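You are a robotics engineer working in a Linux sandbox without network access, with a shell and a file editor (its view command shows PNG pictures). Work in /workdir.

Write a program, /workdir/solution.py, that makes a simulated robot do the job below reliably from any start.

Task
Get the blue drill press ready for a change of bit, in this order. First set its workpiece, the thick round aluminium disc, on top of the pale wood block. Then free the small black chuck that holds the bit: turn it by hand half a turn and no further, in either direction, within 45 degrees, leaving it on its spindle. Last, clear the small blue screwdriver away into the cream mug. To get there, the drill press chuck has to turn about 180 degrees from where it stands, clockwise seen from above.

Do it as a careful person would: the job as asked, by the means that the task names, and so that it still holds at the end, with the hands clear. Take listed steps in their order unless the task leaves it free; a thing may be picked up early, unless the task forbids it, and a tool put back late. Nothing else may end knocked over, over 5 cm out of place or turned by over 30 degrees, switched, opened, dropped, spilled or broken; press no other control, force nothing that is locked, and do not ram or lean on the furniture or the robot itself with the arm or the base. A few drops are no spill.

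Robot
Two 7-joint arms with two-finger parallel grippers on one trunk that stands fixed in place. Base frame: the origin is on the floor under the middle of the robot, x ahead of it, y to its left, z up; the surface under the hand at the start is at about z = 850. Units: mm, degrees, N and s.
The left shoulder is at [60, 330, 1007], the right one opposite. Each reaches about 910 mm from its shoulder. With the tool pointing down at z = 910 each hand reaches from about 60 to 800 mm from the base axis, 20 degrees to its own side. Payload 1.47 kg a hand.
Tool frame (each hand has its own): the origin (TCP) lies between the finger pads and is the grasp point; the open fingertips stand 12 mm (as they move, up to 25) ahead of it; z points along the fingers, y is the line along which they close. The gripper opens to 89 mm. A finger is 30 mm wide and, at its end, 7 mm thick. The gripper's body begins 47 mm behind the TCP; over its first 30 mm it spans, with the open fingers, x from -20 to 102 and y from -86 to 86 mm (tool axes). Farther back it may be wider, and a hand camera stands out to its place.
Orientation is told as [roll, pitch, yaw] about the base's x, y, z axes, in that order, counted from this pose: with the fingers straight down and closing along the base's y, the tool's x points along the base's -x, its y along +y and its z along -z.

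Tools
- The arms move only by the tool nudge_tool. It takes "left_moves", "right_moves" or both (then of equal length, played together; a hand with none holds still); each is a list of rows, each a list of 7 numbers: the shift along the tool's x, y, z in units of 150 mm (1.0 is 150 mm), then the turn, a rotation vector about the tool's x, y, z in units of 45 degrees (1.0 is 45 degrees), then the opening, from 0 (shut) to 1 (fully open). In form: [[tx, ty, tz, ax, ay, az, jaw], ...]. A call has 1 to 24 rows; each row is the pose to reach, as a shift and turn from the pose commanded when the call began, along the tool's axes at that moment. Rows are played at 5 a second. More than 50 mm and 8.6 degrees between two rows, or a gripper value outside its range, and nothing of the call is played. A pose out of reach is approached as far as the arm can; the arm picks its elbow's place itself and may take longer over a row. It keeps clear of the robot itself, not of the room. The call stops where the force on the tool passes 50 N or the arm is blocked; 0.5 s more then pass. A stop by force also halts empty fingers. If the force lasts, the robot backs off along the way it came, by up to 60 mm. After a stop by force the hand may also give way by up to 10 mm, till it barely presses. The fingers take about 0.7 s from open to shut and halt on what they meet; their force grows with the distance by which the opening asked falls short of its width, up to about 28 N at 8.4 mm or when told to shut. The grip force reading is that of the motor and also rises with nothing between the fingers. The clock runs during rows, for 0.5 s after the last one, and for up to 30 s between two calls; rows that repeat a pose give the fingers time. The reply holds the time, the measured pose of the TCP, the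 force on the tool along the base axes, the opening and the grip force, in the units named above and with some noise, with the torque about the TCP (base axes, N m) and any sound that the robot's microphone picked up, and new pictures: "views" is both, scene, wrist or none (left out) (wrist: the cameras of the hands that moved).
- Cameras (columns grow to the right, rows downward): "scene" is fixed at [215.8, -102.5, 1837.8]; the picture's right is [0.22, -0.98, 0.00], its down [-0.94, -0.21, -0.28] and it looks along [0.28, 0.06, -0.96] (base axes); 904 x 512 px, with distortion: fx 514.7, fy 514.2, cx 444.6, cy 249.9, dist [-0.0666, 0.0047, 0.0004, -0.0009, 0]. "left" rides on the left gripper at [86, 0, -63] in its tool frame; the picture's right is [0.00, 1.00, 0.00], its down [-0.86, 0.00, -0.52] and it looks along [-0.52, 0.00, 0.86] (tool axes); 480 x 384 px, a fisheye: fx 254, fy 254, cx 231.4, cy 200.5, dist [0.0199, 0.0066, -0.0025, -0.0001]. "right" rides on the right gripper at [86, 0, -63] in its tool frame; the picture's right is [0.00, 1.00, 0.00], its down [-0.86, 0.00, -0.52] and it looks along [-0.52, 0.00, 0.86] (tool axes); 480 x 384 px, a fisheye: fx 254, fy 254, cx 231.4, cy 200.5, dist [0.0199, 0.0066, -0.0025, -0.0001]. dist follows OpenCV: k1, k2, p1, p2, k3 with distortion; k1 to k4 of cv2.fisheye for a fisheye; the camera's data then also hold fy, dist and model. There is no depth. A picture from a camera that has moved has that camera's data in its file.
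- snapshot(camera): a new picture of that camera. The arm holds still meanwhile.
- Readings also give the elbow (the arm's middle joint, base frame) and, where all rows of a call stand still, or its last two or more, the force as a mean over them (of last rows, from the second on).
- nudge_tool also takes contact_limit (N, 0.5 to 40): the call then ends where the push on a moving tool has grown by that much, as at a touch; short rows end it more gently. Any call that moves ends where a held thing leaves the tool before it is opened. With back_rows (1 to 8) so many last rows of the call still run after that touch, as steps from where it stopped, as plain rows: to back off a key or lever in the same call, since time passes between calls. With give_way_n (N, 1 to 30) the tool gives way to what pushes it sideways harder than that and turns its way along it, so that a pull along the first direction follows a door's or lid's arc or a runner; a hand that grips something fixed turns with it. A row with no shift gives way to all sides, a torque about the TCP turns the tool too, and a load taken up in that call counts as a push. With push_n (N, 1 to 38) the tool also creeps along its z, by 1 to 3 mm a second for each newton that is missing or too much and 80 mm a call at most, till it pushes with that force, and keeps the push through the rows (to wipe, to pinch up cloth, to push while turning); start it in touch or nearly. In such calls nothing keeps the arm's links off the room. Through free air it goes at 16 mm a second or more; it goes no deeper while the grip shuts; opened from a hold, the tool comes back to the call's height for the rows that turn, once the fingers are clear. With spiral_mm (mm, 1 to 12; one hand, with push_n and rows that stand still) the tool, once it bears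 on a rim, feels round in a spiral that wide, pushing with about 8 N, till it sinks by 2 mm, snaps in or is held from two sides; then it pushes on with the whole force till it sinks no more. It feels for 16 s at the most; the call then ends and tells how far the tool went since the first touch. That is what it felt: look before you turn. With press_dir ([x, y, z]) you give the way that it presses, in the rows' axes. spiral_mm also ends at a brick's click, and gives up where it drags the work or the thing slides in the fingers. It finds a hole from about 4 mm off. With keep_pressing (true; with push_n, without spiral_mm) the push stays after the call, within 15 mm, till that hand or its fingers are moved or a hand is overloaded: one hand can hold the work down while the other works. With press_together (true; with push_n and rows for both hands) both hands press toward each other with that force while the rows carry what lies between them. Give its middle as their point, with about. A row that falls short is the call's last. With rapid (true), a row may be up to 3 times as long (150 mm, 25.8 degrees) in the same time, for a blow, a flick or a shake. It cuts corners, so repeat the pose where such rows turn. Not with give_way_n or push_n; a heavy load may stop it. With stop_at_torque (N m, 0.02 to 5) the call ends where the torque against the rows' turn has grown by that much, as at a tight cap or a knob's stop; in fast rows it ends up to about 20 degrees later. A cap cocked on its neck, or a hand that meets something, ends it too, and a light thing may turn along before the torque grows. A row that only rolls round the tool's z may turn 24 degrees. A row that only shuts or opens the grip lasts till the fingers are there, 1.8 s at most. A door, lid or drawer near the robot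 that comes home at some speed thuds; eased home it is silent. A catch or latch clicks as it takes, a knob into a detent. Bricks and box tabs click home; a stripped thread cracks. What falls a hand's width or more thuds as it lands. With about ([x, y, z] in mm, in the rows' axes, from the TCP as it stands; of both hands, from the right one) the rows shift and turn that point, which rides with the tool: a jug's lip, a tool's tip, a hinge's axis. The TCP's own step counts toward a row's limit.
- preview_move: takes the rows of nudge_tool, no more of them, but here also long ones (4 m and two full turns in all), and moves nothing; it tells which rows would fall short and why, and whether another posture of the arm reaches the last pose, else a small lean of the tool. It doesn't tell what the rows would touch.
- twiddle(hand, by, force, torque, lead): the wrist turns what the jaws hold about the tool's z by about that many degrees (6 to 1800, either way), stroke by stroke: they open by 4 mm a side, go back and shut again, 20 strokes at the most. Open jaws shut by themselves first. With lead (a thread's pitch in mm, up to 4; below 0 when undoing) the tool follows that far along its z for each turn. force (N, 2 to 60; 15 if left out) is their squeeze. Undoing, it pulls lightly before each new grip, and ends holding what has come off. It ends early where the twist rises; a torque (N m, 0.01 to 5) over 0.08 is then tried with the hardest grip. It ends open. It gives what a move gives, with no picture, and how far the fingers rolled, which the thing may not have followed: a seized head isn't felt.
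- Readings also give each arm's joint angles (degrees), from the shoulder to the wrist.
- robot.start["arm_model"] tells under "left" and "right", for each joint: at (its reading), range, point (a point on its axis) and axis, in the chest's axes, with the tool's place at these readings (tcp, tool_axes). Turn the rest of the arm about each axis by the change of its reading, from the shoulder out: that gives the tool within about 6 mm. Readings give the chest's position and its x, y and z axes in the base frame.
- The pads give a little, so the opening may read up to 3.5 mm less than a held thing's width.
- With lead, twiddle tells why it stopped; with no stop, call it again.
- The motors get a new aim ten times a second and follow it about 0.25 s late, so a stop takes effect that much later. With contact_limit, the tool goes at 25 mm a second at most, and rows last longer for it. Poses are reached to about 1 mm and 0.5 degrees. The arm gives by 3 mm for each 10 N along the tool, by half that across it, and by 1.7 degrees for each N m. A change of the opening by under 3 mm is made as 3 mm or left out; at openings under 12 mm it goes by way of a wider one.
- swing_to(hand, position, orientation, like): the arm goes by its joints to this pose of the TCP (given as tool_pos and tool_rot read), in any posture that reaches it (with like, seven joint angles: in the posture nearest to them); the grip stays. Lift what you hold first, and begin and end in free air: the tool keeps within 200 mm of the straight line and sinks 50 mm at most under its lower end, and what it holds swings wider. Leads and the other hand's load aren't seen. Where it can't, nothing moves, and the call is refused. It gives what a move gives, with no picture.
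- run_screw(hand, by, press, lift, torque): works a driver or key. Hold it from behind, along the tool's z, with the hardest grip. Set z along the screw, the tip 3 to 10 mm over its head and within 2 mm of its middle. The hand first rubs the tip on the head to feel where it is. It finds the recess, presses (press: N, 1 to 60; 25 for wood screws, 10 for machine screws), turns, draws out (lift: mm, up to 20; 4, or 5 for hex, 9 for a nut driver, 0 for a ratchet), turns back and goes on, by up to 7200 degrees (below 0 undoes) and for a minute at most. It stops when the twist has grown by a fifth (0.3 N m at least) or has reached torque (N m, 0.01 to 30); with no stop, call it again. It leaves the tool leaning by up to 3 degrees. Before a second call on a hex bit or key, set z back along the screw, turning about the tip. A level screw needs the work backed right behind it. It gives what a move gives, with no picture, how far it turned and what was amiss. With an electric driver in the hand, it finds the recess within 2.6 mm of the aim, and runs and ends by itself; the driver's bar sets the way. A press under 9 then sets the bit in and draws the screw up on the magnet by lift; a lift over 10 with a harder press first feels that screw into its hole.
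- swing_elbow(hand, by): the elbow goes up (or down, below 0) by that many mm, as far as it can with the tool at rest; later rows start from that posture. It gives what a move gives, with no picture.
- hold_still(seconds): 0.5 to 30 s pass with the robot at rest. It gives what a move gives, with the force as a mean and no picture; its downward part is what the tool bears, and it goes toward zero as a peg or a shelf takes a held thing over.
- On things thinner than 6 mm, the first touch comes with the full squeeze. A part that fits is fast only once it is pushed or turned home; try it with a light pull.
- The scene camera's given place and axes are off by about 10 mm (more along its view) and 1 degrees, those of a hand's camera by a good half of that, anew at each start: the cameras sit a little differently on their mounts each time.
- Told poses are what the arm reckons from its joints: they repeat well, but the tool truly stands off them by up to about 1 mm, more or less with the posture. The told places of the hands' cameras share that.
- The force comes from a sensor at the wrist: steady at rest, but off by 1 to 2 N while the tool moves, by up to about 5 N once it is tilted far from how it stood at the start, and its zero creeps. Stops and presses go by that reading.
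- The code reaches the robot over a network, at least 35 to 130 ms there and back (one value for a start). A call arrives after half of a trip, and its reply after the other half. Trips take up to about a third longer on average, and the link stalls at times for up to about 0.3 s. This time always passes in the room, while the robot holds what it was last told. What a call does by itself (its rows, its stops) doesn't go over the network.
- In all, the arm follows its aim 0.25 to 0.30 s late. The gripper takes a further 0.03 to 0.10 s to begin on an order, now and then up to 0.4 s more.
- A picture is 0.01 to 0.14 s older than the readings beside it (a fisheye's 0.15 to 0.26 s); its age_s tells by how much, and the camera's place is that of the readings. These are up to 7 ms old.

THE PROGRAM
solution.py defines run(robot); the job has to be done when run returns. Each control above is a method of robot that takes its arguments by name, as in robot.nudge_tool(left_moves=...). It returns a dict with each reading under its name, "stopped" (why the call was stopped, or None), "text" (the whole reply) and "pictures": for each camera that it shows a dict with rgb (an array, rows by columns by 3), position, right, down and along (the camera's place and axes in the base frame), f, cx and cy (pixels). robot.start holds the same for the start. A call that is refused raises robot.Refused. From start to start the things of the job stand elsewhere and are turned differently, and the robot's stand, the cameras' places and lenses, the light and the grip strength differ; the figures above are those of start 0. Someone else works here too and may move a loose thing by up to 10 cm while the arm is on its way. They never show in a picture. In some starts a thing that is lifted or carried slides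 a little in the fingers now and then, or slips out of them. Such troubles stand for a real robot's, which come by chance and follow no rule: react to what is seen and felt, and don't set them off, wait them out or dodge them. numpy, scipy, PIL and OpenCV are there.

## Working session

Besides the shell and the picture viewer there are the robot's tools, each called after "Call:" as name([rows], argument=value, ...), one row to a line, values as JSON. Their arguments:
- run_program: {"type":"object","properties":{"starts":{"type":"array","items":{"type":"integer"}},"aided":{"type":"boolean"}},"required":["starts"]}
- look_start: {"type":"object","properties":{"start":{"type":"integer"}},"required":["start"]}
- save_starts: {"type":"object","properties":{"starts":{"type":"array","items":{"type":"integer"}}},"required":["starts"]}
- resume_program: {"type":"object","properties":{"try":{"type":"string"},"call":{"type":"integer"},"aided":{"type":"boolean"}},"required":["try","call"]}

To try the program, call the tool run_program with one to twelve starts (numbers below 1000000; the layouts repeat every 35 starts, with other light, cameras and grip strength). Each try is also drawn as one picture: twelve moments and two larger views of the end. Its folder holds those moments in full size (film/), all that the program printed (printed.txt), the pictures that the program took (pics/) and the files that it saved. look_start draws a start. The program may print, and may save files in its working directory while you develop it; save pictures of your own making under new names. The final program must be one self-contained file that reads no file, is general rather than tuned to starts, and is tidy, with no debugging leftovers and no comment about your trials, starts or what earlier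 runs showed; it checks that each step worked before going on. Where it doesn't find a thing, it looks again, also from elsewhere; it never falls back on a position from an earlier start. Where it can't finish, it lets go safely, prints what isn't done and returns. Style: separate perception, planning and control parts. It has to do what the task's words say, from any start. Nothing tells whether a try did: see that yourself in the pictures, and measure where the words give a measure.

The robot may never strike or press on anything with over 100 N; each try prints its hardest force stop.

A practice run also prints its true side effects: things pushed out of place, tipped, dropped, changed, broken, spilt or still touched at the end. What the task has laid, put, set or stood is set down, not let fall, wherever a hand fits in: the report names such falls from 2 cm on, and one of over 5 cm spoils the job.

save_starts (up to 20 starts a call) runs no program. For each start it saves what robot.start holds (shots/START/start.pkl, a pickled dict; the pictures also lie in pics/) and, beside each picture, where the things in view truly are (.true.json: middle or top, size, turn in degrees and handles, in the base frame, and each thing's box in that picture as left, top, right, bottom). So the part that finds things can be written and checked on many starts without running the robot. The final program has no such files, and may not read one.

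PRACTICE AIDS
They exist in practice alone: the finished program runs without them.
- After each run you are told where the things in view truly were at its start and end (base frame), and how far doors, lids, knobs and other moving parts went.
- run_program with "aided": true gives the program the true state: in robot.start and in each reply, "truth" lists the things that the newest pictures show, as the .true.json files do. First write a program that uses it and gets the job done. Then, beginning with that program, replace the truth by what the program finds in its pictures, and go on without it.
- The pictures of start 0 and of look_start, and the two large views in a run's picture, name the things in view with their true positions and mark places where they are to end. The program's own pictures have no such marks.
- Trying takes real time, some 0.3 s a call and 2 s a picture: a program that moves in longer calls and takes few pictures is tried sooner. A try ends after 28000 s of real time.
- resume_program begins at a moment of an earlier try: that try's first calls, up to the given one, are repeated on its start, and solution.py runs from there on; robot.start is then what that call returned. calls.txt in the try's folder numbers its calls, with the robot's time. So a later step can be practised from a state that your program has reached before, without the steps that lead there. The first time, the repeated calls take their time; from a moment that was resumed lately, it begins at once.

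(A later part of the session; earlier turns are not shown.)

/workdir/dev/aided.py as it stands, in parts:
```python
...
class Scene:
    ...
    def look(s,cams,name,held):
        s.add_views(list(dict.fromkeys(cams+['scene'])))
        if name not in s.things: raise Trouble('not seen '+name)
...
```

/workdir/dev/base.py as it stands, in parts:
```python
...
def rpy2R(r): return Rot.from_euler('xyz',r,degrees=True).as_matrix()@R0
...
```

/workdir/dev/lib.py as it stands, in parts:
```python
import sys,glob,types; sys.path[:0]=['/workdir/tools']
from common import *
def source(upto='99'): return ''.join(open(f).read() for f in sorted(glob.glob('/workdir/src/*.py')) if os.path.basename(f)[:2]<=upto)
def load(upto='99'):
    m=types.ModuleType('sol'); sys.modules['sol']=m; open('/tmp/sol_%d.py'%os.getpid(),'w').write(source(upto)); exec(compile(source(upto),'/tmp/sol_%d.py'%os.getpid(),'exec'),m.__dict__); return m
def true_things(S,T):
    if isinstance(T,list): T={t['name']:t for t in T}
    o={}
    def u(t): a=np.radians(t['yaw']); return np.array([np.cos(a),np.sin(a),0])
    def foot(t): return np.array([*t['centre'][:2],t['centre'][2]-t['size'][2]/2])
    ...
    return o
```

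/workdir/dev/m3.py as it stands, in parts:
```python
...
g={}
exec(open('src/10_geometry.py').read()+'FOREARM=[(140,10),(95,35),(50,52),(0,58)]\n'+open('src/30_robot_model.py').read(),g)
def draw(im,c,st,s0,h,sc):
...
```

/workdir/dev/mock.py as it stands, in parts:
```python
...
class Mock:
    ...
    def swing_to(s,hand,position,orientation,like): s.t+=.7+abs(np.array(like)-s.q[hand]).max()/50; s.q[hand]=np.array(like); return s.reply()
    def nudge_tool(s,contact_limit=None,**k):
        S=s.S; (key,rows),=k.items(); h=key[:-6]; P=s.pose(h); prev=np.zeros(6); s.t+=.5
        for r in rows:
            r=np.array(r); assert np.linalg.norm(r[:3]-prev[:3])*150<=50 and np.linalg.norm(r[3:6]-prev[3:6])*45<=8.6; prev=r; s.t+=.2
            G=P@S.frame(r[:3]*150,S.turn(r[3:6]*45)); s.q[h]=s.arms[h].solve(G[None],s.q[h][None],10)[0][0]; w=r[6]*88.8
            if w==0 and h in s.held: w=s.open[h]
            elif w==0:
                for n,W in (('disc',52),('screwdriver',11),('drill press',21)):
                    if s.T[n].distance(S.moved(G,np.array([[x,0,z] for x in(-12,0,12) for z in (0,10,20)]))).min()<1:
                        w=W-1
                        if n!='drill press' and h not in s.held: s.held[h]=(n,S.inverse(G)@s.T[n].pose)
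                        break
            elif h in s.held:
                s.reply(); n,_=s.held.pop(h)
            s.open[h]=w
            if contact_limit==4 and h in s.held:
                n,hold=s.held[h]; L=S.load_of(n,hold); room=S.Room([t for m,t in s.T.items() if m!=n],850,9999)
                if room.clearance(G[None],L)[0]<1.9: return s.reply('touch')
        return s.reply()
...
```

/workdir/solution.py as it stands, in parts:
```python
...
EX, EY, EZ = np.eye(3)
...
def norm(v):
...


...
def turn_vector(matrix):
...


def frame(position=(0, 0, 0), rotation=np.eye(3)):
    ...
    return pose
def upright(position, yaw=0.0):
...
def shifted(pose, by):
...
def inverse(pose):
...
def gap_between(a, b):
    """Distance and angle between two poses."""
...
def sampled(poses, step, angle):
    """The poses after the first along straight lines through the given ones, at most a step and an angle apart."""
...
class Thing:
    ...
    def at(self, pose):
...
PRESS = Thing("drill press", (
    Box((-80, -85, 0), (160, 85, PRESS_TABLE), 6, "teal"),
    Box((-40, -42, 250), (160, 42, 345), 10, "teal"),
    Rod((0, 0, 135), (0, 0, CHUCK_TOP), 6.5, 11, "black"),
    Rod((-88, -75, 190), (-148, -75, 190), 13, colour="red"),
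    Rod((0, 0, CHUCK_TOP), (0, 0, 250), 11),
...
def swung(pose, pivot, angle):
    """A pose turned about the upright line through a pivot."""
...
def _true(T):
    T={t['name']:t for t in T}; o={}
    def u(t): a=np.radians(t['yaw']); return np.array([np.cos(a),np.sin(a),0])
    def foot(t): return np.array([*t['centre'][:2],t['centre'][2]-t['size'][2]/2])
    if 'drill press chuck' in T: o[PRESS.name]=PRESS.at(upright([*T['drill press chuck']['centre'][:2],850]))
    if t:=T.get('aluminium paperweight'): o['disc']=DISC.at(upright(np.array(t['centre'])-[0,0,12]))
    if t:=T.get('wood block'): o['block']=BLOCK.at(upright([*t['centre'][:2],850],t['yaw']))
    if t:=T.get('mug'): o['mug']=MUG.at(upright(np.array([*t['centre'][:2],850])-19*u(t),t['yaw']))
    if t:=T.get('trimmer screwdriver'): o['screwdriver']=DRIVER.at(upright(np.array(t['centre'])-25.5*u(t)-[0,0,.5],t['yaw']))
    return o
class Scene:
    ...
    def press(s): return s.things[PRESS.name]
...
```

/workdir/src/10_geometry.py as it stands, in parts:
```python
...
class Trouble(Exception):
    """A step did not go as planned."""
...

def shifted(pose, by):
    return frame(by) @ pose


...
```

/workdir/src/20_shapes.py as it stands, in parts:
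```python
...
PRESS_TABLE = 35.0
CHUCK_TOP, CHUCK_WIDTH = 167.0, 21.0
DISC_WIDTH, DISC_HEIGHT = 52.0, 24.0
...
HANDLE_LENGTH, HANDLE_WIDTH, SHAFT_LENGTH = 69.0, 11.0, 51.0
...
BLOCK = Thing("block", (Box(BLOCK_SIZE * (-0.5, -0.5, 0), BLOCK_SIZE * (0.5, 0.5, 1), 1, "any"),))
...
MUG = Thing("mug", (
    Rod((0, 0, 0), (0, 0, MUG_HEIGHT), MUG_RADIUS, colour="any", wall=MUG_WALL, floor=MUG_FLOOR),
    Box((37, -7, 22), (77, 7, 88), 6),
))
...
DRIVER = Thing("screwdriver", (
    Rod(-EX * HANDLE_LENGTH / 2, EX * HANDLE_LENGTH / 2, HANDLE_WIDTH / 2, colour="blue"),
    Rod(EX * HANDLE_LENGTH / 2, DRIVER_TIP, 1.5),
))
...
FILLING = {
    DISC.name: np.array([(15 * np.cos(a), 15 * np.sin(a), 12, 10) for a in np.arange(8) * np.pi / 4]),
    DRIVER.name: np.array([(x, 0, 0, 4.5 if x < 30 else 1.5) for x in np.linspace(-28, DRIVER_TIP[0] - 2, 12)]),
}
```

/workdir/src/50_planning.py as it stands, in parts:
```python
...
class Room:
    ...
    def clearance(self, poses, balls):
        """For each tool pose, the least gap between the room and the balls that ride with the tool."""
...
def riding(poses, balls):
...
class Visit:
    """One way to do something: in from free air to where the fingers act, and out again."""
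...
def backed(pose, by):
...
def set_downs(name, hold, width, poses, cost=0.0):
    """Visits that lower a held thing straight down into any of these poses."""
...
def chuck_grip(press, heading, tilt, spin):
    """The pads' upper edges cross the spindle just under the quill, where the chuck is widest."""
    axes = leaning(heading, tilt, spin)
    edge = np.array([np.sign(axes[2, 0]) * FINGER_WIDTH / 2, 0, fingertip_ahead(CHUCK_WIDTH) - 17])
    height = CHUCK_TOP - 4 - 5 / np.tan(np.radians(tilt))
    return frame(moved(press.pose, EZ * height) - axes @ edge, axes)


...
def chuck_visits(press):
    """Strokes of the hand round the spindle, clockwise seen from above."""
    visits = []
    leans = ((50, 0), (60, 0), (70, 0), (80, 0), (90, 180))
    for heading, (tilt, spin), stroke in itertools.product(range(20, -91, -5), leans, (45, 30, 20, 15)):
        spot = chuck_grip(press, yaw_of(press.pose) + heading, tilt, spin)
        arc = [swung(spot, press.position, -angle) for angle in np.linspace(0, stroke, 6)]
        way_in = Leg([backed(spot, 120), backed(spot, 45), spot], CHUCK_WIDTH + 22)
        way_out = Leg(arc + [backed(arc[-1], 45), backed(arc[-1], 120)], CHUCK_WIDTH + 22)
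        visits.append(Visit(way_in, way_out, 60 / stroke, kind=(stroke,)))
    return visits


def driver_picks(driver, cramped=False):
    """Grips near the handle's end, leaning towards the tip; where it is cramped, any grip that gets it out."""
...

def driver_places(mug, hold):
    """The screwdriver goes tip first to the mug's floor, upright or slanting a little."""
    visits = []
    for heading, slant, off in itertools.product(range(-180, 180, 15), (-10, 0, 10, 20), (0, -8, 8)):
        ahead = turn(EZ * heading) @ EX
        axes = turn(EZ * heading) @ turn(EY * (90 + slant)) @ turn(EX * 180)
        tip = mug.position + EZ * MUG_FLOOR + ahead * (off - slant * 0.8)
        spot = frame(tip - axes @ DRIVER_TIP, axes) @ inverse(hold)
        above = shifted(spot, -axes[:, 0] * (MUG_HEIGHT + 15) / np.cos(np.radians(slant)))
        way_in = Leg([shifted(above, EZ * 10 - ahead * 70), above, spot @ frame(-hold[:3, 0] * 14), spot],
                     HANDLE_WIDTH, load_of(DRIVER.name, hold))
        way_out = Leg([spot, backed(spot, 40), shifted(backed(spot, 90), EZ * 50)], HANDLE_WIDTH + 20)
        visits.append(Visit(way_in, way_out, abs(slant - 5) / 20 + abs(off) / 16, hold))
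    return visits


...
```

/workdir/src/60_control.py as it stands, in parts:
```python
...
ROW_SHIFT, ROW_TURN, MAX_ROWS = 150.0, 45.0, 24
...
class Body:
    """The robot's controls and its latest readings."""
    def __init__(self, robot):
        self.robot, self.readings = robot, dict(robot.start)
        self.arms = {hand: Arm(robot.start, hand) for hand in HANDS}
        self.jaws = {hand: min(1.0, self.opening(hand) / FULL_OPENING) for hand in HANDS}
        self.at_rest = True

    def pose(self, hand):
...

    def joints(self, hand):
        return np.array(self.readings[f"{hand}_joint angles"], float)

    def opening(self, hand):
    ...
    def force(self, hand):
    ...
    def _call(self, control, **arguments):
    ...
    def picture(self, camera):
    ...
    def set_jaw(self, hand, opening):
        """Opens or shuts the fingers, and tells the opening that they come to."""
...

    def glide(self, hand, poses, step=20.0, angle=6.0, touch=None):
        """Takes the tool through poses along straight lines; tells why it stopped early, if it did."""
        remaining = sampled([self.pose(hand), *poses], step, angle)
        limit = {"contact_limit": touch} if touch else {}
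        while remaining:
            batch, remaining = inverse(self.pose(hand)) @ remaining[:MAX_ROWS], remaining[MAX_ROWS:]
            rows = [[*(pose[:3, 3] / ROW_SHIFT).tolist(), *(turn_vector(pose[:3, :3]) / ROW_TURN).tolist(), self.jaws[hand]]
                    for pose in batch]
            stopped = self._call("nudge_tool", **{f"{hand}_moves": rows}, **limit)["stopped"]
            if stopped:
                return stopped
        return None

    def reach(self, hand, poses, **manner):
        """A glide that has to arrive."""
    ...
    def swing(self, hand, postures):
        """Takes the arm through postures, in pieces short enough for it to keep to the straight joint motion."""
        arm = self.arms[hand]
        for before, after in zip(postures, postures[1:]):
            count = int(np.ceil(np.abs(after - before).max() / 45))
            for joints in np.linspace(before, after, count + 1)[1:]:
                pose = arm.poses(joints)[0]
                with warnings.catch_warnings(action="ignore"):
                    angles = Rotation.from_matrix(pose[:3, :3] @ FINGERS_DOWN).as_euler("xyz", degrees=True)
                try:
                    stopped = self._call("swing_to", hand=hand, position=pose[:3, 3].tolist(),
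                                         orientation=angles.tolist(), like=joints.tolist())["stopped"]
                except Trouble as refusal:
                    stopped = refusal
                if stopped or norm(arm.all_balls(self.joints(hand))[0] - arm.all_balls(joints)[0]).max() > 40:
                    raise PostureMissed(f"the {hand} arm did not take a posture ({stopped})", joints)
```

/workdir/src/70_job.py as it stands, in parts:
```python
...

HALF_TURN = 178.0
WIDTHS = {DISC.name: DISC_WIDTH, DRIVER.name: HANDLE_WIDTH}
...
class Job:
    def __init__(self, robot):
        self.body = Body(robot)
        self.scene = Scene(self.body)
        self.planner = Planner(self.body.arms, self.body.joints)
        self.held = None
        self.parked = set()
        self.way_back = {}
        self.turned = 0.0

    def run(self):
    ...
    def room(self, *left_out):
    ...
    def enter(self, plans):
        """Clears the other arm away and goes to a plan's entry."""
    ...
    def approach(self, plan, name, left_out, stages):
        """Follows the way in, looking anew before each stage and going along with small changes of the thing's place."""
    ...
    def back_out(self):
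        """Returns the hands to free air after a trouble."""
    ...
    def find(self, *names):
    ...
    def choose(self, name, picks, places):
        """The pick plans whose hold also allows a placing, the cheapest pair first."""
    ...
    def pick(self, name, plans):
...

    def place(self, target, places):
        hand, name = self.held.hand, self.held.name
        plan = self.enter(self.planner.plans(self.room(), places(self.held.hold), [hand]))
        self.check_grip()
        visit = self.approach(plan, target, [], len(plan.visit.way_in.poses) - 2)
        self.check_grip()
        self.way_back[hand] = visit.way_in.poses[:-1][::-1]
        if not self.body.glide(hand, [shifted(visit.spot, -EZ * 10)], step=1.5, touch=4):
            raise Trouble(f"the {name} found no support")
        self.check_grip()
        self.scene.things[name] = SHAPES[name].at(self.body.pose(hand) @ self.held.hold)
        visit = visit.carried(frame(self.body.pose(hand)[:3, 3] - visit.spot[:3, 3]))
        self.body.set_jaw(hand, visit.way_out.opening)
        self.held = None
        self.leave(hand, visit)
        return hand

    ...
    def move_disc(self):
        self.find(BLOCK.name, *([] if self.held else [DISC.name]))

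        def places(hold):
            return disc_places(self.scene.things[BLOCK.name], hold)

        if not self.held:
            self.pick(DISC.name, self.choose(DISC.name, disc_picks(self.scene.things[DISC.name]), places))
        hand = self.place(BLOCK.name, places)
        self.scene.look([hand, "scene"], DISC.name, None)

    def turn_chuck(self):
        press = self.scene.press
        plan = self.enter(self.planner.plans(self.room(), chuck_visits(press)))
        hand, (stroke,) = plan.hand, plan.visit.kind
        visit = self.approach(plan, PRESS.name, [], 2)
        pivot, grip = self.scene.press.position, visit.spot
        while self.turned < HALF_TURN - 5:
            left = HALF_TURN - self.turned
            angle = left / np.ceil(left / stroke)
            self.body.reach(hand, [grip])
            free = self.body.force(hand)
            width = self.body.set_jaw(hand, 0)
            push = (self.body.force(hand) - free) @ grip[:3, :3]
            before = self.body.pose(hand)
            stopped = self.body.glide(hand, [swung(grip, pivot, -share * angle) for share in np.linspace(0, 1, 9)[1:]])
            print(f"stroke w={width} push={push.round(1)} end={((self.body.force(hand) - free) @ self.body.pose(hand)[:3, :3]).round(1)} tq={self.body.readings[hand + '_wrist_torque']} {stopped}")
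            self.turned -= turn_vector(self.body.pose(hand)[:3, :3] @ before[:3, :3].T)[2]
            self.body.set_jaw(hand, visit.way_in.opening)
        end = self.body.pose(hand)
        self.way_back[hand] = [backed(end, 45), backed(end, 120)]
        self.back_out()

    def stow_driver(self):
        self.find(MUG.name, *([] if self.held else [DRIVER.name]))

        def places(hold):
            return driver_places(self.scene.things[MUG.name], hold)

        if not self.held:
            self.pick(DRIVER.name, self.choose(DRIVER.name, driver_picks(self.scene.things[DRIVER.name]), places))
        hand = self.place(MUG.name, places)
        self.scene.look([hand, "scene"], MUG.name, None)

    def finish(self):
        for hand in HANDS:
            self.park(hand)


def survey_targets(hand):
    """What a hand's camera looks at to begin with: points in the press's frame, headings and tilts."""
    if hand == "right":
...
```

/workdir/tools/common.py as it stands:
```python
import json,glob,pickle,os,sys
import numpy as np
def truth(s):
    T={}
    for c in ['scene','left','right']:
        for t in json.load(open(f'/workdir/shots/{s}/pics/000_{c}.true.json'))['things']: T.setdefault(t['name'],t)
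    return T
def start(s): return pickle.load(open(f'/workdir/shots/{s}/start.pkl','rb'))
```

View /workdir/runs/008_start0/film.png

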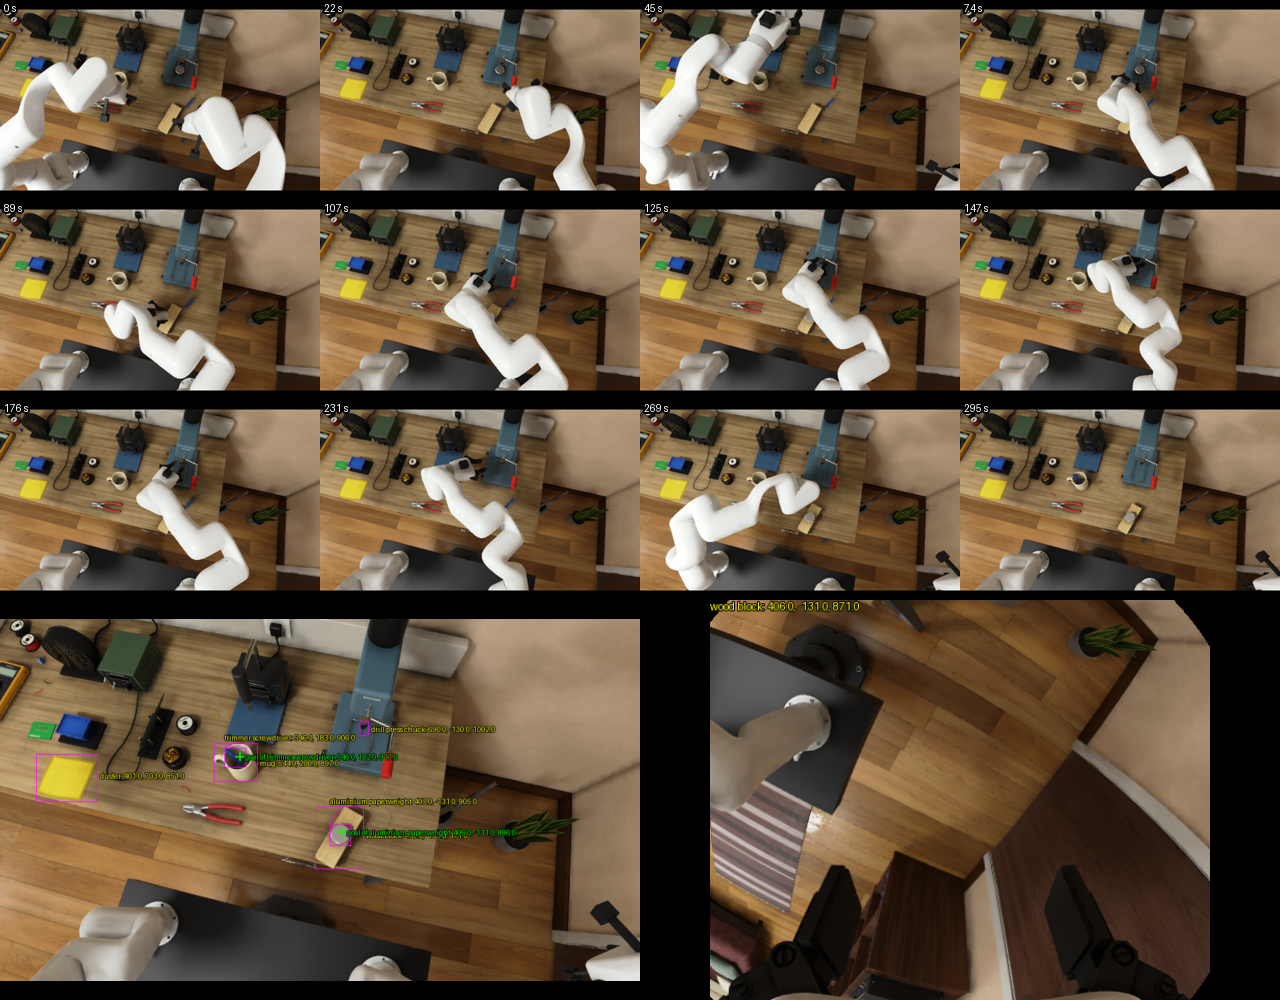

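```bash
cd /workdir && cat > dev/tr.py <<'E'
from lib import *; from base import rpy2R
from scipy.spatial.transform import Rotation as Rot
np.set_printoptions(precision=1,suppress=True,linewidth=220)
L=pickle.load(open(sys.argv[1]+'/log.pkl','rb')); prev=L['start']; a,b=int(sys.argv[2]),int(sys.argv[3]); h='right'
for i,l in enumerate(L['log']):
    r=l['r']; A=l['args']
    if l['control']=='nudge_tool': h=[k for k in A if k.endswith('moves')][0][:-6]
    if l['control']=='swing_to': h=A['hand']
    if a<=i+1<=b and (l['control'] in('nudge_tool','swing_to') or len(sys.argv)>4):
        x=''
        if l['control']=='nudge_tool':
            row=np.array(A[h+'_moves'][-1]); R=rpy2R(prev[h+'_tool_rot']); tg=prev[h+'_tool_pos']+R@row[:3]*150; Rt=R@Rot.from_rotvec(row[3:6]*45,degrees=True).as_matrix()
            x=f"n{len(A[h+'_moves'])} err{r[h+'_tool_pos']-tg} {np.degrees(Rot.from_matrix(Rt.T@rpy2R(r[h+'_tool_rot'])).magnitude()):.1f}"
        T={t['name']:t for t in r.get('truth',[])}; ch=T.get('drill press chuck',{}).get('now','')
        print(i+1,l['control'][:5],'/'.join(l['stack'][:2]),h[0],np.array(r[h+'_tool_pos']),x,'F',np.array(r[h+'_force']),'o',r[h+'_opening'],ch,(r['stopped'] or '')[:60])
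    prev=r
E
python3 dev/tr.py runs/008_start0 38 200 | grep -v swing
```

```text
46 nudge set_jaw/travel r [ 219.9 -600.2 1200.2] n2 err[ 0.4 -1.1  0.3] 0.0 F [-0.5  0.1 -0.1] o 78.0 0.0 
53 nudge glide/reach r [ 651.3 -115.2  951.7] n6 err[0.7 0.5 1. ] 0.2 F [-0.5  0.  -1.2] o 78.0 0.0 
57 nudge glide/reach r [ 682.9 -127.1  916.6] n10 err[-0.1  0.4 -0.2] 0.4 F [-0.9  0.4 -1. ] o 78.0 0.0 
58 nudge set_jaw/pick r [ 682.9 -127.3  917.1] n2 err[ 0.  -0.2  0.5] 0.1 F [-0.9  0.2 -1.1] o 51.2 0.0 
59 nudge glide/reach r [588.8 -93.1 961.6] n12 err[-0.3  0.2 -0.2] 0.4 F [-0.6  0.2 -2.3] o 51.2 0.0 
65 nudge glide/reach r [ 402.9 -123.8  938.6] n5 err[-0.6  0.  -0.5] 0.4 F [-0.7 -0.9 -2.6] o 51.2 0.0 
66 nudge glide/place r [ 404.1 -123.4  925.5] n16 err[ 0.6  0.4 10.4] 0.3 F [-0.4 -0.5 -1.1] o 51.2 0.0 stopped in row 12 (right hand): the force on the tool change
67 nudge set_jaw/place r [ 404.1 -123.5  925.5] n2 err[ 0.  -0.1  0. ] 0.0 F [-0.6 -0.7 -1. ] o 76.4 0.0 
68 nudge glide/reach r [ 377.   -51.  1029.8] n12 err[-0.7  0.   0.6] 0.4 F [-0.8 -0.9 -1.3] o 76.4 0.0 
72 nudge set_jaw/travel r [ 377.1  -51.2 1029.6] n2 err[0. 0. 0.] 0.0 F [-0.7 -1.  -1.3] o 43.2 0.0 
77 nudge glide/reach r [ 641.2 -106.7 1015.9] n6 err[1.  0.1 0.7] 0.3 F [-1.4  0.  -1.3] o 43.2 0.0 
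81 nudge glide/reach r [ 678.4 -124.9  999.9] n9 err[-0.2 -0.2  0.1] 0.3 F [-1.3 -0.4 -1.6] o 43.2 0.0 
82 nudge glide/reach r [ 678.4 -124.7  999.6] n1 err[-0.2 -0.  -0.2] 0.5 F [-0.9 -0.5 -1.7] o 43.2 0.0 
84 nudge set_jaw/turn_chuck r [ 677.3 -124.8  995.8] n2 err[-1.  -0.3 -3.9] 0.3 F [-3.4 -0.4 -4.8] o 23.6 10.2 
86 nudge glide/turn_chuck r [ 682.9 -120.1  997.7] n8 err[ 0.2 -0.4 -2.1] 0.2 F [-7.9 -3.5 -8.3] o 24.4 39.9 
88 nudge set_jaw/turn_chuck r [ 682.9 -120.1  997.9] n2 err[0.  0.  0.2] 0.2 F [-1.  -0.6 -2.2] o 42.8 39.7 
89 nudge glide/reach r [ 679.  -123.7 1005. ] n5 err[0.4 1.  5.2] 0.5 F [-1.3 -0.3 -1.7] o 42.8 39.7 
90 nudge glide/back_out r [ 576.3  -77.2 1040.8] n11 err[-0.1 -0.2 -0.1] 0.1 F [-1.4 -0.4 -1.4] o 42.8 39.7 
95 nudge glide/reach r [ 640.  -106.8 1015.7] n5 err[-0.2 -0.   0.5] 0.1 F [-1.4 -0.2 -1.6] o 42.8 39.7 
99 nudge glide/reach r [ 678.6 -124.6  999.9] n10 err[0.  0.1 0.1] 0.1 F [-1.1  0.  -1.6] o 42.8 39.7 
100 nudge glide/reach r [ 678.6 -124.8  999.6] n1 err[ 0.  -0.1 -0.2] 0.1 F [-1.2 -0.1 -1.7] o 42.8 39.7 
102 nudge set_jaw/turn_chuck r [ 678.4 -125.2  996. ] n2 err[-0.2 -0.4 -3.7] 0.3 F [-2.6 -0.8 -5.5] o 23.6 39.8 
104 nudge glide/turn_chuck r [ 682.6 -120.  1000. ] n8 err[-0.1 -0.3  0.2] 0.5 F [-2.  -2.1 -9.4] o 25.2 69.6 
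106 nudge set_jaw/turn_chuck r [ 682.7 -119.9 1000.2] n2 err[0.1 0.  0.2] 0.2 F [-0.8 -0.7 -1.2] o 42.4 69.7 
107 nudge glide/reach r [ 678.  -123.3 1002.9] n5 err[-0.6  1.4  3.1] 0.6 F [-1.5 -0.1 -2. ] o 42.4 69.7 
109 nudge set_jaw/turn_chuck r [ 678.2 -124.9  999. ] n2 err[ 0.  -1.1 -4.1] 0.4 F [-2.8 -2.3 -3.4] o 24.8 71.3 
111 nudge glide/turn_chuck r [ 682.3 -119.5  998.8] n8 err[-0.4  0.2 -1. ] 0.1 F [-4.7 -3.7 -5.5] o 24.8 99.4 
113 nudge set_jaw/turn_chuck r [ 682.3 -119.5  998.8] n2 err[0. 0. 0.] 0.2 F [-1.  -0.9 -1.9] o 43.2 99.2 
114 nudge glide/reach r [ 679.4 -123.8 1005.1] n5 err[0.8 0.9 5.3] 0.8 F [-1.2 -0.1 -1.2] o 43.2 99.2 
115 nudge glide/back_out r [ 576.3  -76.8 1041.2] n11 err[-0.1  0.2  0.3] 0.5 F [-1.3 -0.3 -1.6] o 43.2 99.2 
120 nudge glide/reach r [ 640.7 -106.4 1014.9] n6 err[ 0.5  0.4 -0.3] 0.4 F [-1.2 -0.3 -1.6] o 43.2 99.2 
124 nudge glide/reach r [ 678.9 -124.7  999.6] n9 err[ 0.3 -0.  -0.2] 0.3 F [-0.9 -0.3 -1.7] o 43.2 99.2 
125 nudge glide/reach r [ 678.3 -124.6 1000. ] n1 err[-0.3  0.1  0.2] 0.2 F [-1.2 -0.5 -2. ] o 43.2 99.2 
127 nudge set_jaw/turn_chuck r [ 678.2 -125.1  997.3] n2 err[-0.3 -0.7 -3.1] 0.2 F [-3.2 -1.6 -4.3] o 24.0 99.1 
129 nudge glide/turn_chuck r [ 682.3 -119.5  997.4] n8 err[-0.4  0.2 -2.4] 0.2 F [-5.  -3.2 -7.1] o 24.0 129.5 
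131 nudge set_jaw/turn_chuck r [ 682.5 -119.2  997.5] n2 err[0.2 0.3 0.1] 0.3 F [-1.3 -0.7 -1.6] o 42.4 129.7 
132 nudge glide/reach r [ 679.1 -124.8 1004.8] n5 err[ 0.5 -0.1  5. ] 0.7 F [-1.4  0.  -1.6] o 42.4 129.7 
133 nudge glide/back_out r [ 575.9  -76.7 1040.6] n11 err[-0.5  0.3 -0.3] 0.5 F [-0.8  0.  -1.5] o 42.8 129.7 
138 nudge glide/reach r [ 641.1 -106.7 1015.3] n6 err[0.9 0.1 0.1] 0.3 F [-1.3 -0.1 -1.2] o 42.4 129.7 
142 nudge glide/reach r [ 678.3 -124.8  999.9] n9 err[-0.3 -0.1  0.1] 0.5 F [-1.  -0.2 -1.3] o 42.4 129.7 
143 nudge glide/reach r [ 678.1 -124.4  999.8] n1 err[-0.5  0.3 -0. ] 0.4 F [-0.9  0.  -1.2] o 42.4 129.7 
145 nudge set_jaw/turn_chuck r [ 677.9 -124.9  995.9] n2 err[-0.1 -0.4 -3.7] 0.3 F [-3.3 -0.7 -6. ] o 23.6 129.3 
147 nudge glide/turn_chuck r [ 682.7 -120.3  999.9] n8 err[-0.  -0.6  0.1] 0.2 F [-3.7 -2.5 -8.3] o 25.2 159.1 
149 nudge set_jaw/turn_chuck r [ 682.7 -120.2 1000.3] n2 err[0.  0.  0.4] 0.2 F [-1.1 -0.7 -1.6] o 42.4 159.3 
150 nudge glide/reach r [ 679.2 -124.2 1003.1] n5 err[0.6 0.5 3.3] 0.7 F [-1.7  0.1 -0.9] o 42.4 159.3 
152 nudge set_jaw/turn_chuck r [ 678.9 -125.5  999.6] n2 err[-0.6 -1.4 -3.9] 0.4 F [-2.8 -2.2 -3.2] o 24.8 161.4 
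154 nudge glide/turn_chuck r [ 682.7 -119.8  999.1] n8 err[-0.  -0.1 -0.7] 0.7 F [-4.5 -4.8 -4.2] o 24.8 190.0 
156 nudge set_jaw/turn_chuck r [ 682.7 -119.8  998.9] n2 err[ 0.   0.  -0.1] 0.1 F [-0.7 -0.9 -1.6] o 43.2 189.7 
157 nudge glide/back_out r [ 617.7  -26.6 1044.2] n11 err[-0.3  1.2  3.5] 0.7 F [-0.8 -1.  -1.8] o 43.2 189.7 
158 nudge set_jaw/travel r [ 617.6  -26.4 1044.4] n2 err[-0.1  0.2  0.2] 0.0 F [-0.6 -0.9 -1.7] o 88.8 189.7 
162 nudge set_jaw/travel l [ 220.   600.  1199.7] n2 err[-1.5  1.2 -0.1] 0.1 F [ 0.2 -0.1 -0.1] o 28.8 189.7 
170 nudge glide/reach l [ 449.2 -218.1  909. ] n5 err[-0.3 -0.2 -0.1] 0.6 F [-0.4  0.  -0.3] o 28.8 189.7 
174 nudge glide/reach l [ 511.7 -217.8  898.8] n5 err[-0.8  0.1 -0.3] 0.2 F [-0.1  0.3 -0.2] o 28.8 189.7 
175 nudge glide/reach l [ 512.3 -217.9  878.8] n4 err[-0.2 -0.  -0.3] 0.2 F [-0.1 -0.2  0.1] o 28.8 189.7 
176 nudge set_jaw/pick l [ 512.5 -217.9  878.8] n2 err[0.2 0.  0. ] 0.5 F [-0.1  0.1  0. ] o 11.2 189.7 
177 nudge glide/reach l [ 423.  -217.   969.2] n14 err[0.5 0.9 0.1] 0.2 F [ 0.   0.1 -0.3] o 11.2 189.7 
184 nudge glide/reach l [ 556.3  216.2 1068.7] n5 err[ 0.6  0.1 -0.7] 0.3 F [-0.3 -0.1 -0.4] o 11.2 189.7 
188 nudge glide/reach l [546.2 182.2 972.7] n7 err[-0.3  0.2  0.1] 0.2 F [-0.7 -0.1 -0.2] o 11.2 189.7 
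189 nudge glide/place l [545.9 179.8 958.8] n16 err[0.6 2.4 9.4] 0.1 F [-0.4  0.2  0.5] o 11.2 189.7 stopped in row 12 (left hand): the force on the tool changed
190 nudge set_jaw/place l [545.9 179.7 958.8] n2 err[ 0.  -0.1  0. ] 0.0 F [-0.6  0.   0.2] o 31.2 189.7 
191 nudge glide/reach l [ 526.4  108.5 1060.3] n12 err[ 0.1 -0.1  0. ] 0.2 F [-0.7  0.  -0.2] o 31.2 189.7 
195 nudge set_jaw/travel l [ 526.7  108.5 1060.2] n2 err[0.2 0.2 0. ] 0.4 F [-0.3 -0.1 -0.3] o 88.8 189.7 
```

```bash
cd /workdir && python3 - <<'E'
import sys; sys.path.insert(0,'tools')
from common import *
print(truth(0)['drill press chuck']); print(truth(0)['trimmer screwdriver']); print(truth(0)['mug'])
p='src/60_control.py'; s=open(p).read()
s=s.replace('''        self.at_rest = True
''','''        self.aims = {}
        self.at_rest = True
''')
s=s.replace('''            batch, remaining = inverse(self.pose(hand)) @ remaining[:MAX_ROWS], remaining[MAX_ROWS:]
            rows = [[*(pose[:3, 3] / ROW_SHIFT).tolist(), *(turn_vector(pose[:3, :3]) / ROW_TURN).tolist(), self.jaws[hand]]
                    for pose in batch]
            stopped = self._call("nudge_tool", **{f"{hand}_moves": rows}, **limit)["stopped"]
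            if stopped:
                return stopped
''','''            batch, remaining = remaining[:MAX_ROWS], remaining[MAX_ROWS:]
            rows = [[*(pose[:3, 3] / ROW_SHIFT).tolist(), *(turn_vector(pose[:3, :3]) / ROW_TURN).tolist(), self.jaws[hand]]
                    for pose in inverse(self.aim(hand)) @ batch]
            stopped = self._call("nudge_tool", **{f"{hand}_moves": rows}, **limit)["stopped"]
            self.aims[hand] = self.pose(hand) if stopped else batch[-1]
            if stopped:
                return stopped
''')
s=s.replace("remaining = sampled([self.pose(hand), *poses], step, angle)","remaining = sampled([self.aim(hand), *poses], step, angle)")
s=s.replace('''    def joints(self, hand):''','''    def aim(self, hand):
        """The pose last commanded, which rows count from; a load can hold the tool a little off it."""
        aim = self.aims.get(hand, self.pose(hand))
        distance, angle = gap_between(aim, self.pose(hand))
        return aim if distance < 10 and angle < 4 else self.pose(hand)

    def joints(self, hand):''')
s=s.replace('''                if stopped or norm(arm.all''','''                self.aims[hand] = self.pose(hand) if stopped else pose
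                if stopped or norm(arm.all''')
open(p,'w').write(s)
E
cat src/[1235]*.py src/6*.py > solution.py && cat >> solution.py <<'E'
def run(robot):
    import pickle
    robot.start['arm_model']=robot.start.get('arm_model') or pickle.load(open('/workdir/shots/0/start.pkl','rb'))['arm_model']
    np.set_printoptions(precision=1,suppress=True)
    b=Body(robot); h='right'; press=PRESS.at(upright([690,-130,850])); g0=b.pose(h); pv=press.position
    def ch(): return [t['now'] for t in b.readings['truth'] if 'chuck' in t['name']][0]
    b.picture('right')
    def cycle(g,ang,w=0):
        b.glide(h,[g]); f=b.force(h); c0=ch(); p0=b.pose(h); o=b.set_jaw(h,w); f1=b.force(h)-f; c1=ch(); d=b.pose(h)[:3,3]-p0[:3,3]
        if ang: b.glide(h,[swung(g,pv,-s*ang) for s in np.linspace(0,1,7)[1:]])
        f2=b.force(h)-f; c2=ch(); o2=b.opening(h); b.set_jaw(h,43)
        print(f"z{g[2,3]:.0f} a{ang} at{c0} close{c1-c0:+.1f} turn{c2-c1-ang:+.1f} open{ch()-c2:+.1f} o{o},{o2} d{d} {f1} {f2}")
    for dz in (0,-3,-6,-10,-15,-20,3): cycle(shifted(g0,EZ*dz),0)
    for a in (10,10,10,15,15,20,20,25,35): cycle(shifted(g0,-EZ*4),a)
    for dy in (2,-2,4,-4): cycle(shifted(g0,-EZ*4)@frame(EY*dy),0)
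E
```

```text
{'name': 'drill press chuck', 'centre': [690.0, -130.0, 1002.0], 'moves': 'turns', 'axis': [0.0, 0.0, -1.0], 'pivot': [690.0, -130.0, 1000.0], 'now': 0.0, 'shut_open': [0.0, 360.0], 'box': [508, 144, 521, 164]}
{'name': 'trimmer screwdriver', 'centre': [547.0, -237.0, 856.0], 'size': [120.0, 11.0, 11.0], 'yaw': -29.0, 'tilt': 0, 'foot_top_z': [850.0, 861.0], 'box': [523, 233, 562, 278]}
{'name': 'mug', 'centre': [544.0, 200.0, 897.0], 'size': [116.0, 78.0, 95.0], 'yaw': 97.0, 'tilt': 0, 'foot_top_z': [850.0, 945.0], 'handles': [[537.0, 253.0, 905.0]], 'box': [323, 176, 363, 224]}
```

Call:
resume_program(try="008_start0", call=82, aided=true)

```text
start 0: the program ran to its end; ended at 268 s after 119 calls; force stops 0; side effects: none; picture: runs/009_start0/film.png
truly, at the start (base frame, mm): aluminium paperweight middle [690.0, -130.0, 897.0], turned 90.0 degrees; wood block middle [406.0, -131.0, 871.0], turned 162.0 degrees; drill press chuck middle [690.0, -130.0, 1002.0], turned to 0.0 degrees (shut 0.0, open 360.0); trimmer screwdriver middle [547.0, -237.0, 856.0], turned -29.0 degrees; mug middle [544.0, 200.0, 897.0], turned 97.0 degrees; drill press power switch middle [639.0, -130.0, 1142.0], turned to -24.0 degrees (shut -24.0, open 24.0); pliers middle [407.0, 232.0, 858.0], turned 95.0 degrees; drill press feed handle middle [652.0, -159.0, 1060.0], slid to -0.0 (shut 0.0, open 52.0); jack adapter middle [579.0, 95.0, 854.0], turned 127.0 degrees; brass tip cleaner middle [530.0, 390.0, 870.0], turned 90.0 degrees
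truly, at the end (base frame, mm): aluminium paperweight middle [407.0, -131.0, 905.0], turned 40.0 degrees; wood block middle [406.0, -131.0, 871.0], turned 162.0 degrees; drill press chuck middle [690.0, -130.0, 1002.0], turned to 128.2 degrees (shut 0.0, open 360.0); trimmer screwdriver middle [547.0, -237.0, 856.0], turned -29.0 degrees; mug middle [544.0, 200.0, 897.0], turned 97.0 degrees; drill press feed handle middle [652.0, -159.0, 1060.0], slid to -0.0 (shut 0.0, open 52.0); drill press power switch middle [639.0, -130.0, 1142.0], turned to -24.0 degrees (shut -24.0, open 24.0); jack adapter middle [579.0, 95.0, 854.0], turned 127.0 degrees; drill press cord middle [926.0, -123.0, 865.0]; hot air stand heat knob middle [759.0, 150.0, 902.0], turned to 65.0 degrees (shut 65.0, open 205.0); drill press plug middle [988.0, -130.0, 945.0], turned -90.0 degrees; hot air stand middle [750.0, 190.0, 985.0], turned -90.0 degrees; duster middle [401.0, 703.0, 851.0], its own corners [[470.0, 628.0, 851.0], [464.0, 776.0, 852.0], [336.0, 775.0, 851.0], [343.0, 627.0, 851.0]], 100% lying open; hot air stand cord middle [927.0, 196.0, 867.0]; hot air stand plug middle [988.0, 190.0, 945.0], turned -90.0 degrees
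truly, parts that move: drill press chuck turns from 0 (shut) to 360 (open) degrees: 0 at the start, 0 to 135.1 on the way, 128.2 at the end; drill press power switch turns from -24 (shut) to 24 (open) degrees: -24 at the start, -24 to -24 on the way, -24 at the end; drill press feed handle slides from 0 (shut) to 52 (open) mm: -0 at the start, -0 to -0 on the way, -0 at the end; soldering station heat knob turns from 65 (shut) to 205 (open) degrees: 65 at the start, 65 to 65 on the way, 65 at the end; hot air stand heat knob turns from 65 (shut) to 205 (open) degrees: 65 at the start, 65 to 65 on the way, 65 at the end; top pedestal drawer slides from 0 (shut) to 455 (open) mm: 0 at the start, 0 to 0 on the way, 0 at the end
z999 a0 at0.0 close+10.1 turn+0.0 open-0.3 o23.2,23.2 d[-0.9 -0.3 -3.7] [-2.7 -0.3 -3.9] [-2.7 -0.3 -3.9]
z996 a0 at9.8 close+0.1 turn+0.0 open+1.0 o22.8,22.8 d[-0.1 -0.6 -3. ] [-2.4 -1.3 -2.4] [-2.4 -1.3 -2.4]
z993 a0 at10.9 close+0.0 turn+0.0 open+0.4 o21.6,21.6 d[-0.4 -1.4 -3.7] [-1.4 -2.1 -2.9] [-1.4 -2.1 -2.9]
z989 a0 at11.3 close-0.5 turn+0.0 open-0.9 o20.0,20.0 d[ 0.  -0.9 -4.1] [-1.7 -1.5 -4.4] [-1.7 -1.5 -4.4]
z984 a0 at9.9 close+0.1 turn+0.0 open+0.1 o18.4,18.4 d[-0.2 -0.8 -4.1] [-2.5 -1.1 -2.1] [-2.5 -1.1 -2.1]
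z979 a0 at10.1 close+0.4 turn+0.0 open+0.0 o16.8,16.8 d[-0.5 -1.  -3.8] [-1.7 -1.9 -2.7] [-1.7 -1.9 -2.7]
z1002 a0 at10.5 close+0.6 turn+0.0 open-1.0 o24.4,24.4 d[-0.1 -1.  -3.3] [-0.4 -2.2 -6.3] [-0.4 -2.2 -6.3]
z995 a10 at10.1 close-0.3 turn+0.4 open+0.1 o22.4,22.4 d[-0.4 -0.9 -4.3] [-1.9 -1.5 -2.4] [-2.5 -1.7 -2.9]
z995 a10 at20.3 close-11.6 turn+0.6 open+0.4 o22.0,22.4 d[-0.7 -0.3 -4.2] [-2.6 -1.  -3.8] [-3.2 -1.  -4.4]
z995 a10 at19.7 close-10.4 turn+0.0 open+0.1 o22.0,22.0 d[-0.8 -1.  -3.9] [-2.1 -1.4 -1.5] [-2.7 -2.3 -5.4]
z995 a15 at19.4 close-10.6 turn+0.7 open+0.3 o22.0,22.0 d[-0.9 -0.9 -4.3] [-2.2 -1.7 -3.1] [-2.6 -2.5 -4.8]
z995 a15 at24.8 close-15.6 turn+0.7 open+0.2 o21.6,21.6 d[-1.2 -0.4 -5.3] [-2.8 -0.9 -3.1] [-2.8 -0.1 -6.9]
z995 a20 at25.1 close-14.7 turn-1.2 open+0.0 o21.6,22.0 d[-0.9 -0.4 -5. ] [-2.4 -0.6 -3.6] [-3.1 -0.6 -8.1]
z995 a20 at29.2 close+11.2 turn-1.2 open+0.0 o22.0,22.0 d[-0.5 -0.3 -4.6] [-2.4 -1.  -3.9] [-3.2 -0.5 -7.3]
z995 a25 at59.2 close+11.5 turn-1.3 open+0.1 o22.0,22.0 d[-0.6 -0.9 -4.6] [-1.9 -1.6 -4.2] [-2.4 -1.3 -6.5]
z995 a35 at94.5 close+4.2 turn+1.3 open+0.1 o22.0,22.0 d[-0.8 -0.6 -4.1] [-2.5 -1.1 -2.1] [-3.  -0.6 -6.3]
z995 a0 at135.1 close-4.1 turn+0.0 open+0.1 o22.0,22.0 d[-0.4 -3.  -5.1] [-1.5 -3.2  0. ] [-1.5 -3.2  0. ]
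z995 a0 at131.1 close-2.3 turn+0.0 open-0.2 o22.4,22.4 d[-0.5  0.8 -3.6] [ 0.2  2.3 -2.8] [ 0.2  2.3 -2.8]
z995 a0 at128.6 close+2.2 turn+0.0 open-0.1 o22.0,22.0 d[-0.4 -5.3 -5.2] [-2.3 -5.1  0.5] [-2.3 -5.1  0.5]
z995 a0 at130.7 close-2.7 turn+0.0 open+0.2 o22.0,22.0 d[-0.7  3.5 -4.1] [ 1.8  4.8 -0.3] [ 1.8  4.8 -0.3]
```

```bash
cd /workdir && export OMP_NUM_THREADS=1; python3 - <<'E'
p='src/20_shapes.py'; s=open(p).read()
s=s.replace("CHUCK_TOP, CHUCK_WIDTH = 167.0, 21.0","CHUCK_TOP, CHUCK_WIDTH, CHUCK_FLAT = 167.0, 22.0, 30.0")
open(p,'w').write(s)
p='src/50_planning.py'; s=open(p).read()
s=s.replace("height = CHUCK_TOP - 4 - 5","height = CHUCK_TOP - 6 - 5")
s=s.replace('''    """Strokes of the hand round the spindle, clockwise seen from above."""''','''    """Strokes round the spindle, clockwise seen from above, by one of the chuck's flats or most of one."""''')
s=s.replace("leans, (45, 30, 20, 15)):","leans, (CHUCK_FLAT, 21)):")
s=s.replace("visits.append(Visit(way_in, way_out, 60 / stroke, kind=(stroke,)))","visits.append(Visit(way_in, way_out, (CHUCK_FLAT - stroke) / 3, kind=(stroke,)))")
s=s.replace('''def driver_places(mug, hold):''','''def free_spots(room, press):
    """Poses on the open bench in front of the press where the screwdriver could lie, the roomiest first."""
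    grid = itertools.product(range(-280, -120, 30), range(-120, 260, 30), range(0, 360, 30))
    poses = np.array([press.pose @ upright((x, y, HANDLE_WIDTH / 2), yaw) for x, y, yaw in grid])
    space = replace(room, floor=0.0).clearance(poses, FILLING[DRIVER.name])
    on_bench = riding(inverse(press.pose) @ poses, FILLING[DRIVER.name])[..., 0].min(axis=1) > -300
    return [poses[i] for i in np.argsort(-space, kind="stable") if space[i] > 25 and on_bench[i]]


def driver_places(mug, hold):''')
open(p,'w').write(s)

p='src/70_job.py'; s=open(p).read()
a=s.index("    def turn_chuck(self)"); b=s.index("    def finish(self)")
s=s[:a]+'''    def turn_chuck(self):
        plan = self.enter(self.planner.plans(self.room(), chuck_visits(self.scene.press)))
        hand, (stroke,) = plan.hand, plan.visit.kind
        visit = self.approach(plan, PRESS.name, [], 2)
        pivot, grip = self.scene.press.position, visit.spot
        while self.turned < HALF_TURN - CHUCK_FLAT / 2:
            self.body.reach(hand, [grip])
            try:
                self.stroke(hand, [swung(grip, pivot, -angle) for angle in np.linspace(0, stroke, 7)[1:]])
            finally:
                self.body.set_jaw(hand, visit.way_in.opening)
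                self.way_back[hand] = [backed(self.body.aim(hand), by) for by in (45, 120)]
        self.back_out()

    def stroke(self, hand, arc):
        """Grips the chuck and turns it along an arc. The pads square it to its nearest flat, which is counted too."""
        width = self.body.set_jaw(hand, 0)
        if abs(width - CHUCK_WIDTH) > 6:
            raise Trouble(f"the fingers closed to {width:.0f} mm at the chuck")
        gripped_at = closing_yaw(self.body.pose(hand))
        if self.chuck_left_at is not None:
            self.turned += wrapped(self.chuck_left_at - gripped_at, CHUCK_FLAT)
        stopped = self.body.glide(hand, arc, twist=1.2)
        self.chuck_left_at = closing_yaw(self.body.pose(hand))
        self.turned += wrapped(gripped_at - self.chuck_left_at)
        if stopped or abs(self.body.opening(hand) - width) > 4:
            raise Trouble(f"the chuck did not follow ({stopped})")

    def stow_driver(self):
        self.find(MUG.name, *([] if self.held else [DRIVER.name]))

        def places(hold):
            return driver_places(self.scene.things[MUG.name], hold)

        if not self.held:
            plans = self.choose(DRIVER.name, driver_picks(self.scene.things[DRIVER.name]), places)
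            if not plans:
                self.pick(DRIVER.name, self.planner.plans(self.room(DRIVER.name), driver_picks(self.scene.things[DRIVER.name], True)))
                self.lay_driver_down(places)
                plans = self.choose(DRIVER.name, driver_picks(self.scene.things[DRIVER.name]), places)
            self.pick(DRIVER.name, plans)
        hand = self.place(MUG.name, places(self.held.hold))
        self.scene.look([hand, "scene"], MUG.name, None)

    def lay_driver_down(self, places):
        """Lays the screwdriver where a hand can take it with a grip that suits the mug."""
        hand, hold = self.held.hand, self.held.hold
        visits = set_downs(DRIVER.name, hold, HANDLE_WIDTH, free_spots(self.room(), self.scene.press)[:400])
        tried = []
        for plan in self.planner.plans(self.room(), visits, [hand]):
            lying = plan.visit.spot @ hold
            if len(tried) < 12 and all(np.greater(gap_between(lying, pose), (80, 40)).any() for pose in tried):
                tried.append(lying)
                if self.choose(DRIVER.name, driver_picks(DRIVER.at(lying)), places):
                    self.place(PRESS.name, [plan.visit])
                    return
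        raise Trouble("no free spot to change the grip")

'''+s[b:]
s=s.replace("HALF_TURN = 178.0","HALF_TURN = 180.0")
s=s.replace("        self.turned = 0.0\n","        self.turned, self.chuck_left_at = 0.0, None\n")
s=s.replace('''    def place(self, target, places):
        hand, name = self.held.hand, self.held.name
        plan = self.enter(self.planner.plans(self.room(), places(self.held.hold), [hand]))''','''    def place(self, target, visits):
        hand, name = self.held.hand, self.held.name
        plan = self.enter(self.planner.plans(self.room(), visits, [hand]))''')
s=s.replace("hand = self.place(BLOCK.name, places)","hand = self.place(BLOCK.name, places(self.held.hold))")
open(p,'w').write(s)

p='src/10_geometry.py'; s=open(p).read()
s=s.replace('''def shifted(pose, by):''','''def closing_yaw(tool):
    """The direction, seen from above, of the line along which the fingers close."""
    return np.degrees(np.arctan2(tool[1, 1], tool[0, 1]))


def wrapped(angle, period=360.0):
    return (angle + period / 2) % period - period / 2


def shifted(pose, by):''')
open(p,'w').write(s)

p='src/60_control.py'; s=open(p).read()
s=s.replace("angle=6.0, touch=None):","angle=6.0, touch=None, twist=None):")
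s=s.replace('''        limit = {"contact_limit": touch} if touch else {}
''','''        limits = {name: value for name, value in (("contact_limit", touch), ("stop_at_torque", twist)) if value}
''').replace("**limit)","**limits)")
open(p,'w').write(s)
p='dev/mock.py'; s=open(p).read()
s=s.replace("contact_limit=None,**k","contact_limit=None,stop_at_torque=None,**k").replace("('drill press',21)","('drill press',22)")
open(p,'w').write(s)
E
cat > dev/mall.sh <<'E'
cd /workdir; export OMP_NUM_THREADS=1
A=${1:-$(seq 0 2 34)}; B=${2:-$(seq 1 2 33)}
python3 dev/mock.py $A > out/p1a.txt 2>&1 & python3 dev/mock.py $B > out/p1b.txt 2>&1; wait
cat out/p1a.txt out/p1b.txt | uniq -c | awk '{$1=($1>1?$1"x":"")} /==/{printf "\n"} {printf "%s |",$0}'
E
timeout 570 bash dev/mall.sh
```

```text
 == 0 | Done. | calls 149 pics 29 sim 153 cpu 12 turned 180 |
 == 2 | Done. | calls 153 pics 29 sim 159 cpu 15 turned 180 |
 == 4 | Done. | calls 178 pics 35 sim 181 cpu 23 turned 180 |
 == 6 | Done. | calls 148 pics 29 sim 151 cpu 12 turned 180 |
 == 8 | Done. | calls 149 pics 29 sim 153 cpu 12 turned 180 |
 == 10 | Done. | calls 150 pics 29 sim 153 cpu 13 turned 180 |
 == 12 | Done. | calls 153 pics 29 sim 159 cpu 14 turned 180 |
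 == 14 | Done. | calls 145 pics 29 sim 146 cpu 13 turned 180 |
 == 16 | Done. | calls 148 pics 29 sim 150 cpu 12 turned 180 |
 == 18 | Done. | calls 155 pics 29 sim 161 cpu 10 turned 180 |
 == 20 | Done. | calls 182 pics 35 sim 189 cpu 21 turned 180 |
 == 22 | Done. | calls 151 pics 29 sim 155 cpu 13 turned 180 |
 == 24 | Done. | calls 151 pics 29 sim 157 cpu 15 turned 180 |
 == 26 | Done. | calls 151 pics 29 sim 156 cpu 10 turned 180 |
 == 28 | Done. | calls 153 pics 29 sim 158 cpu 12 turned 180 |
 == 30 | Done. | calls 153 pics 29 sim 159 cpu 13 turned 180 |
 == 32 | Done. | calls 151 pics 29 sim 156 cpu 14 turned 180 |
 == 34 | Done. | calls 149 pics 29 sim 151 cpu 11 turned 171 |
 == 1 | Done. | calls 152 pics 29 sim 156 cpu 14 turned 180 |
 == 3 | Done. | calls 150 pics 29 sim 152 cpu 12 turned 180 |
 == 5 | Done. | calls 182 pics 35 sim 189 cpu 20 turned 180 |
 == 7 | Done. | calls 147 pics 29 sim 150 cpu 12 turned 180 |
 == 9 | Done. | calls 152 pics 29 sim 156 cpu 14 turned 180 |
 == 11 | Done. | calls 148 pics 29 sim 153 cpu 12 turned 180 |
 == 13 | Done. | calls 151 pics 29 sim 155 cpu 14 turned 180 |
 == 15 | Done. | calls 178 pics 35 sim 182 cpu 19 turned 180 |
 == 17 | Done. | calls 149 pics 29 sim 153 cpu 11 turned 180 |
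 == 19 | Done. | calls 151 pics 29 sim 155 cpu 13 turned 180 |
 == 21 | Done. | calls 154 pics 29 sim 158 cpu 13 turned 180 |
 == 23 | Done. | calls 144 pics 29 sim 147 cpu 12 turned 180 |
 == 25 | Done. | calls 149 pics 29 sim 153 cpu 11 turned 180 |
 == 27 | Done. | calls 150 pics 29 sim 154 cpu 11 turned 180 |
 == 29 | Done. | calls 181 pics 35 sim 187 cpu 30 turned 180 |
 == 31 | Done. | calls 152 pics 29 sim 158 cpu 12 turned 180 |
 == 33 | Done. | calls 144 pics 29 sim 145 cpu 13 turned 180 |
```

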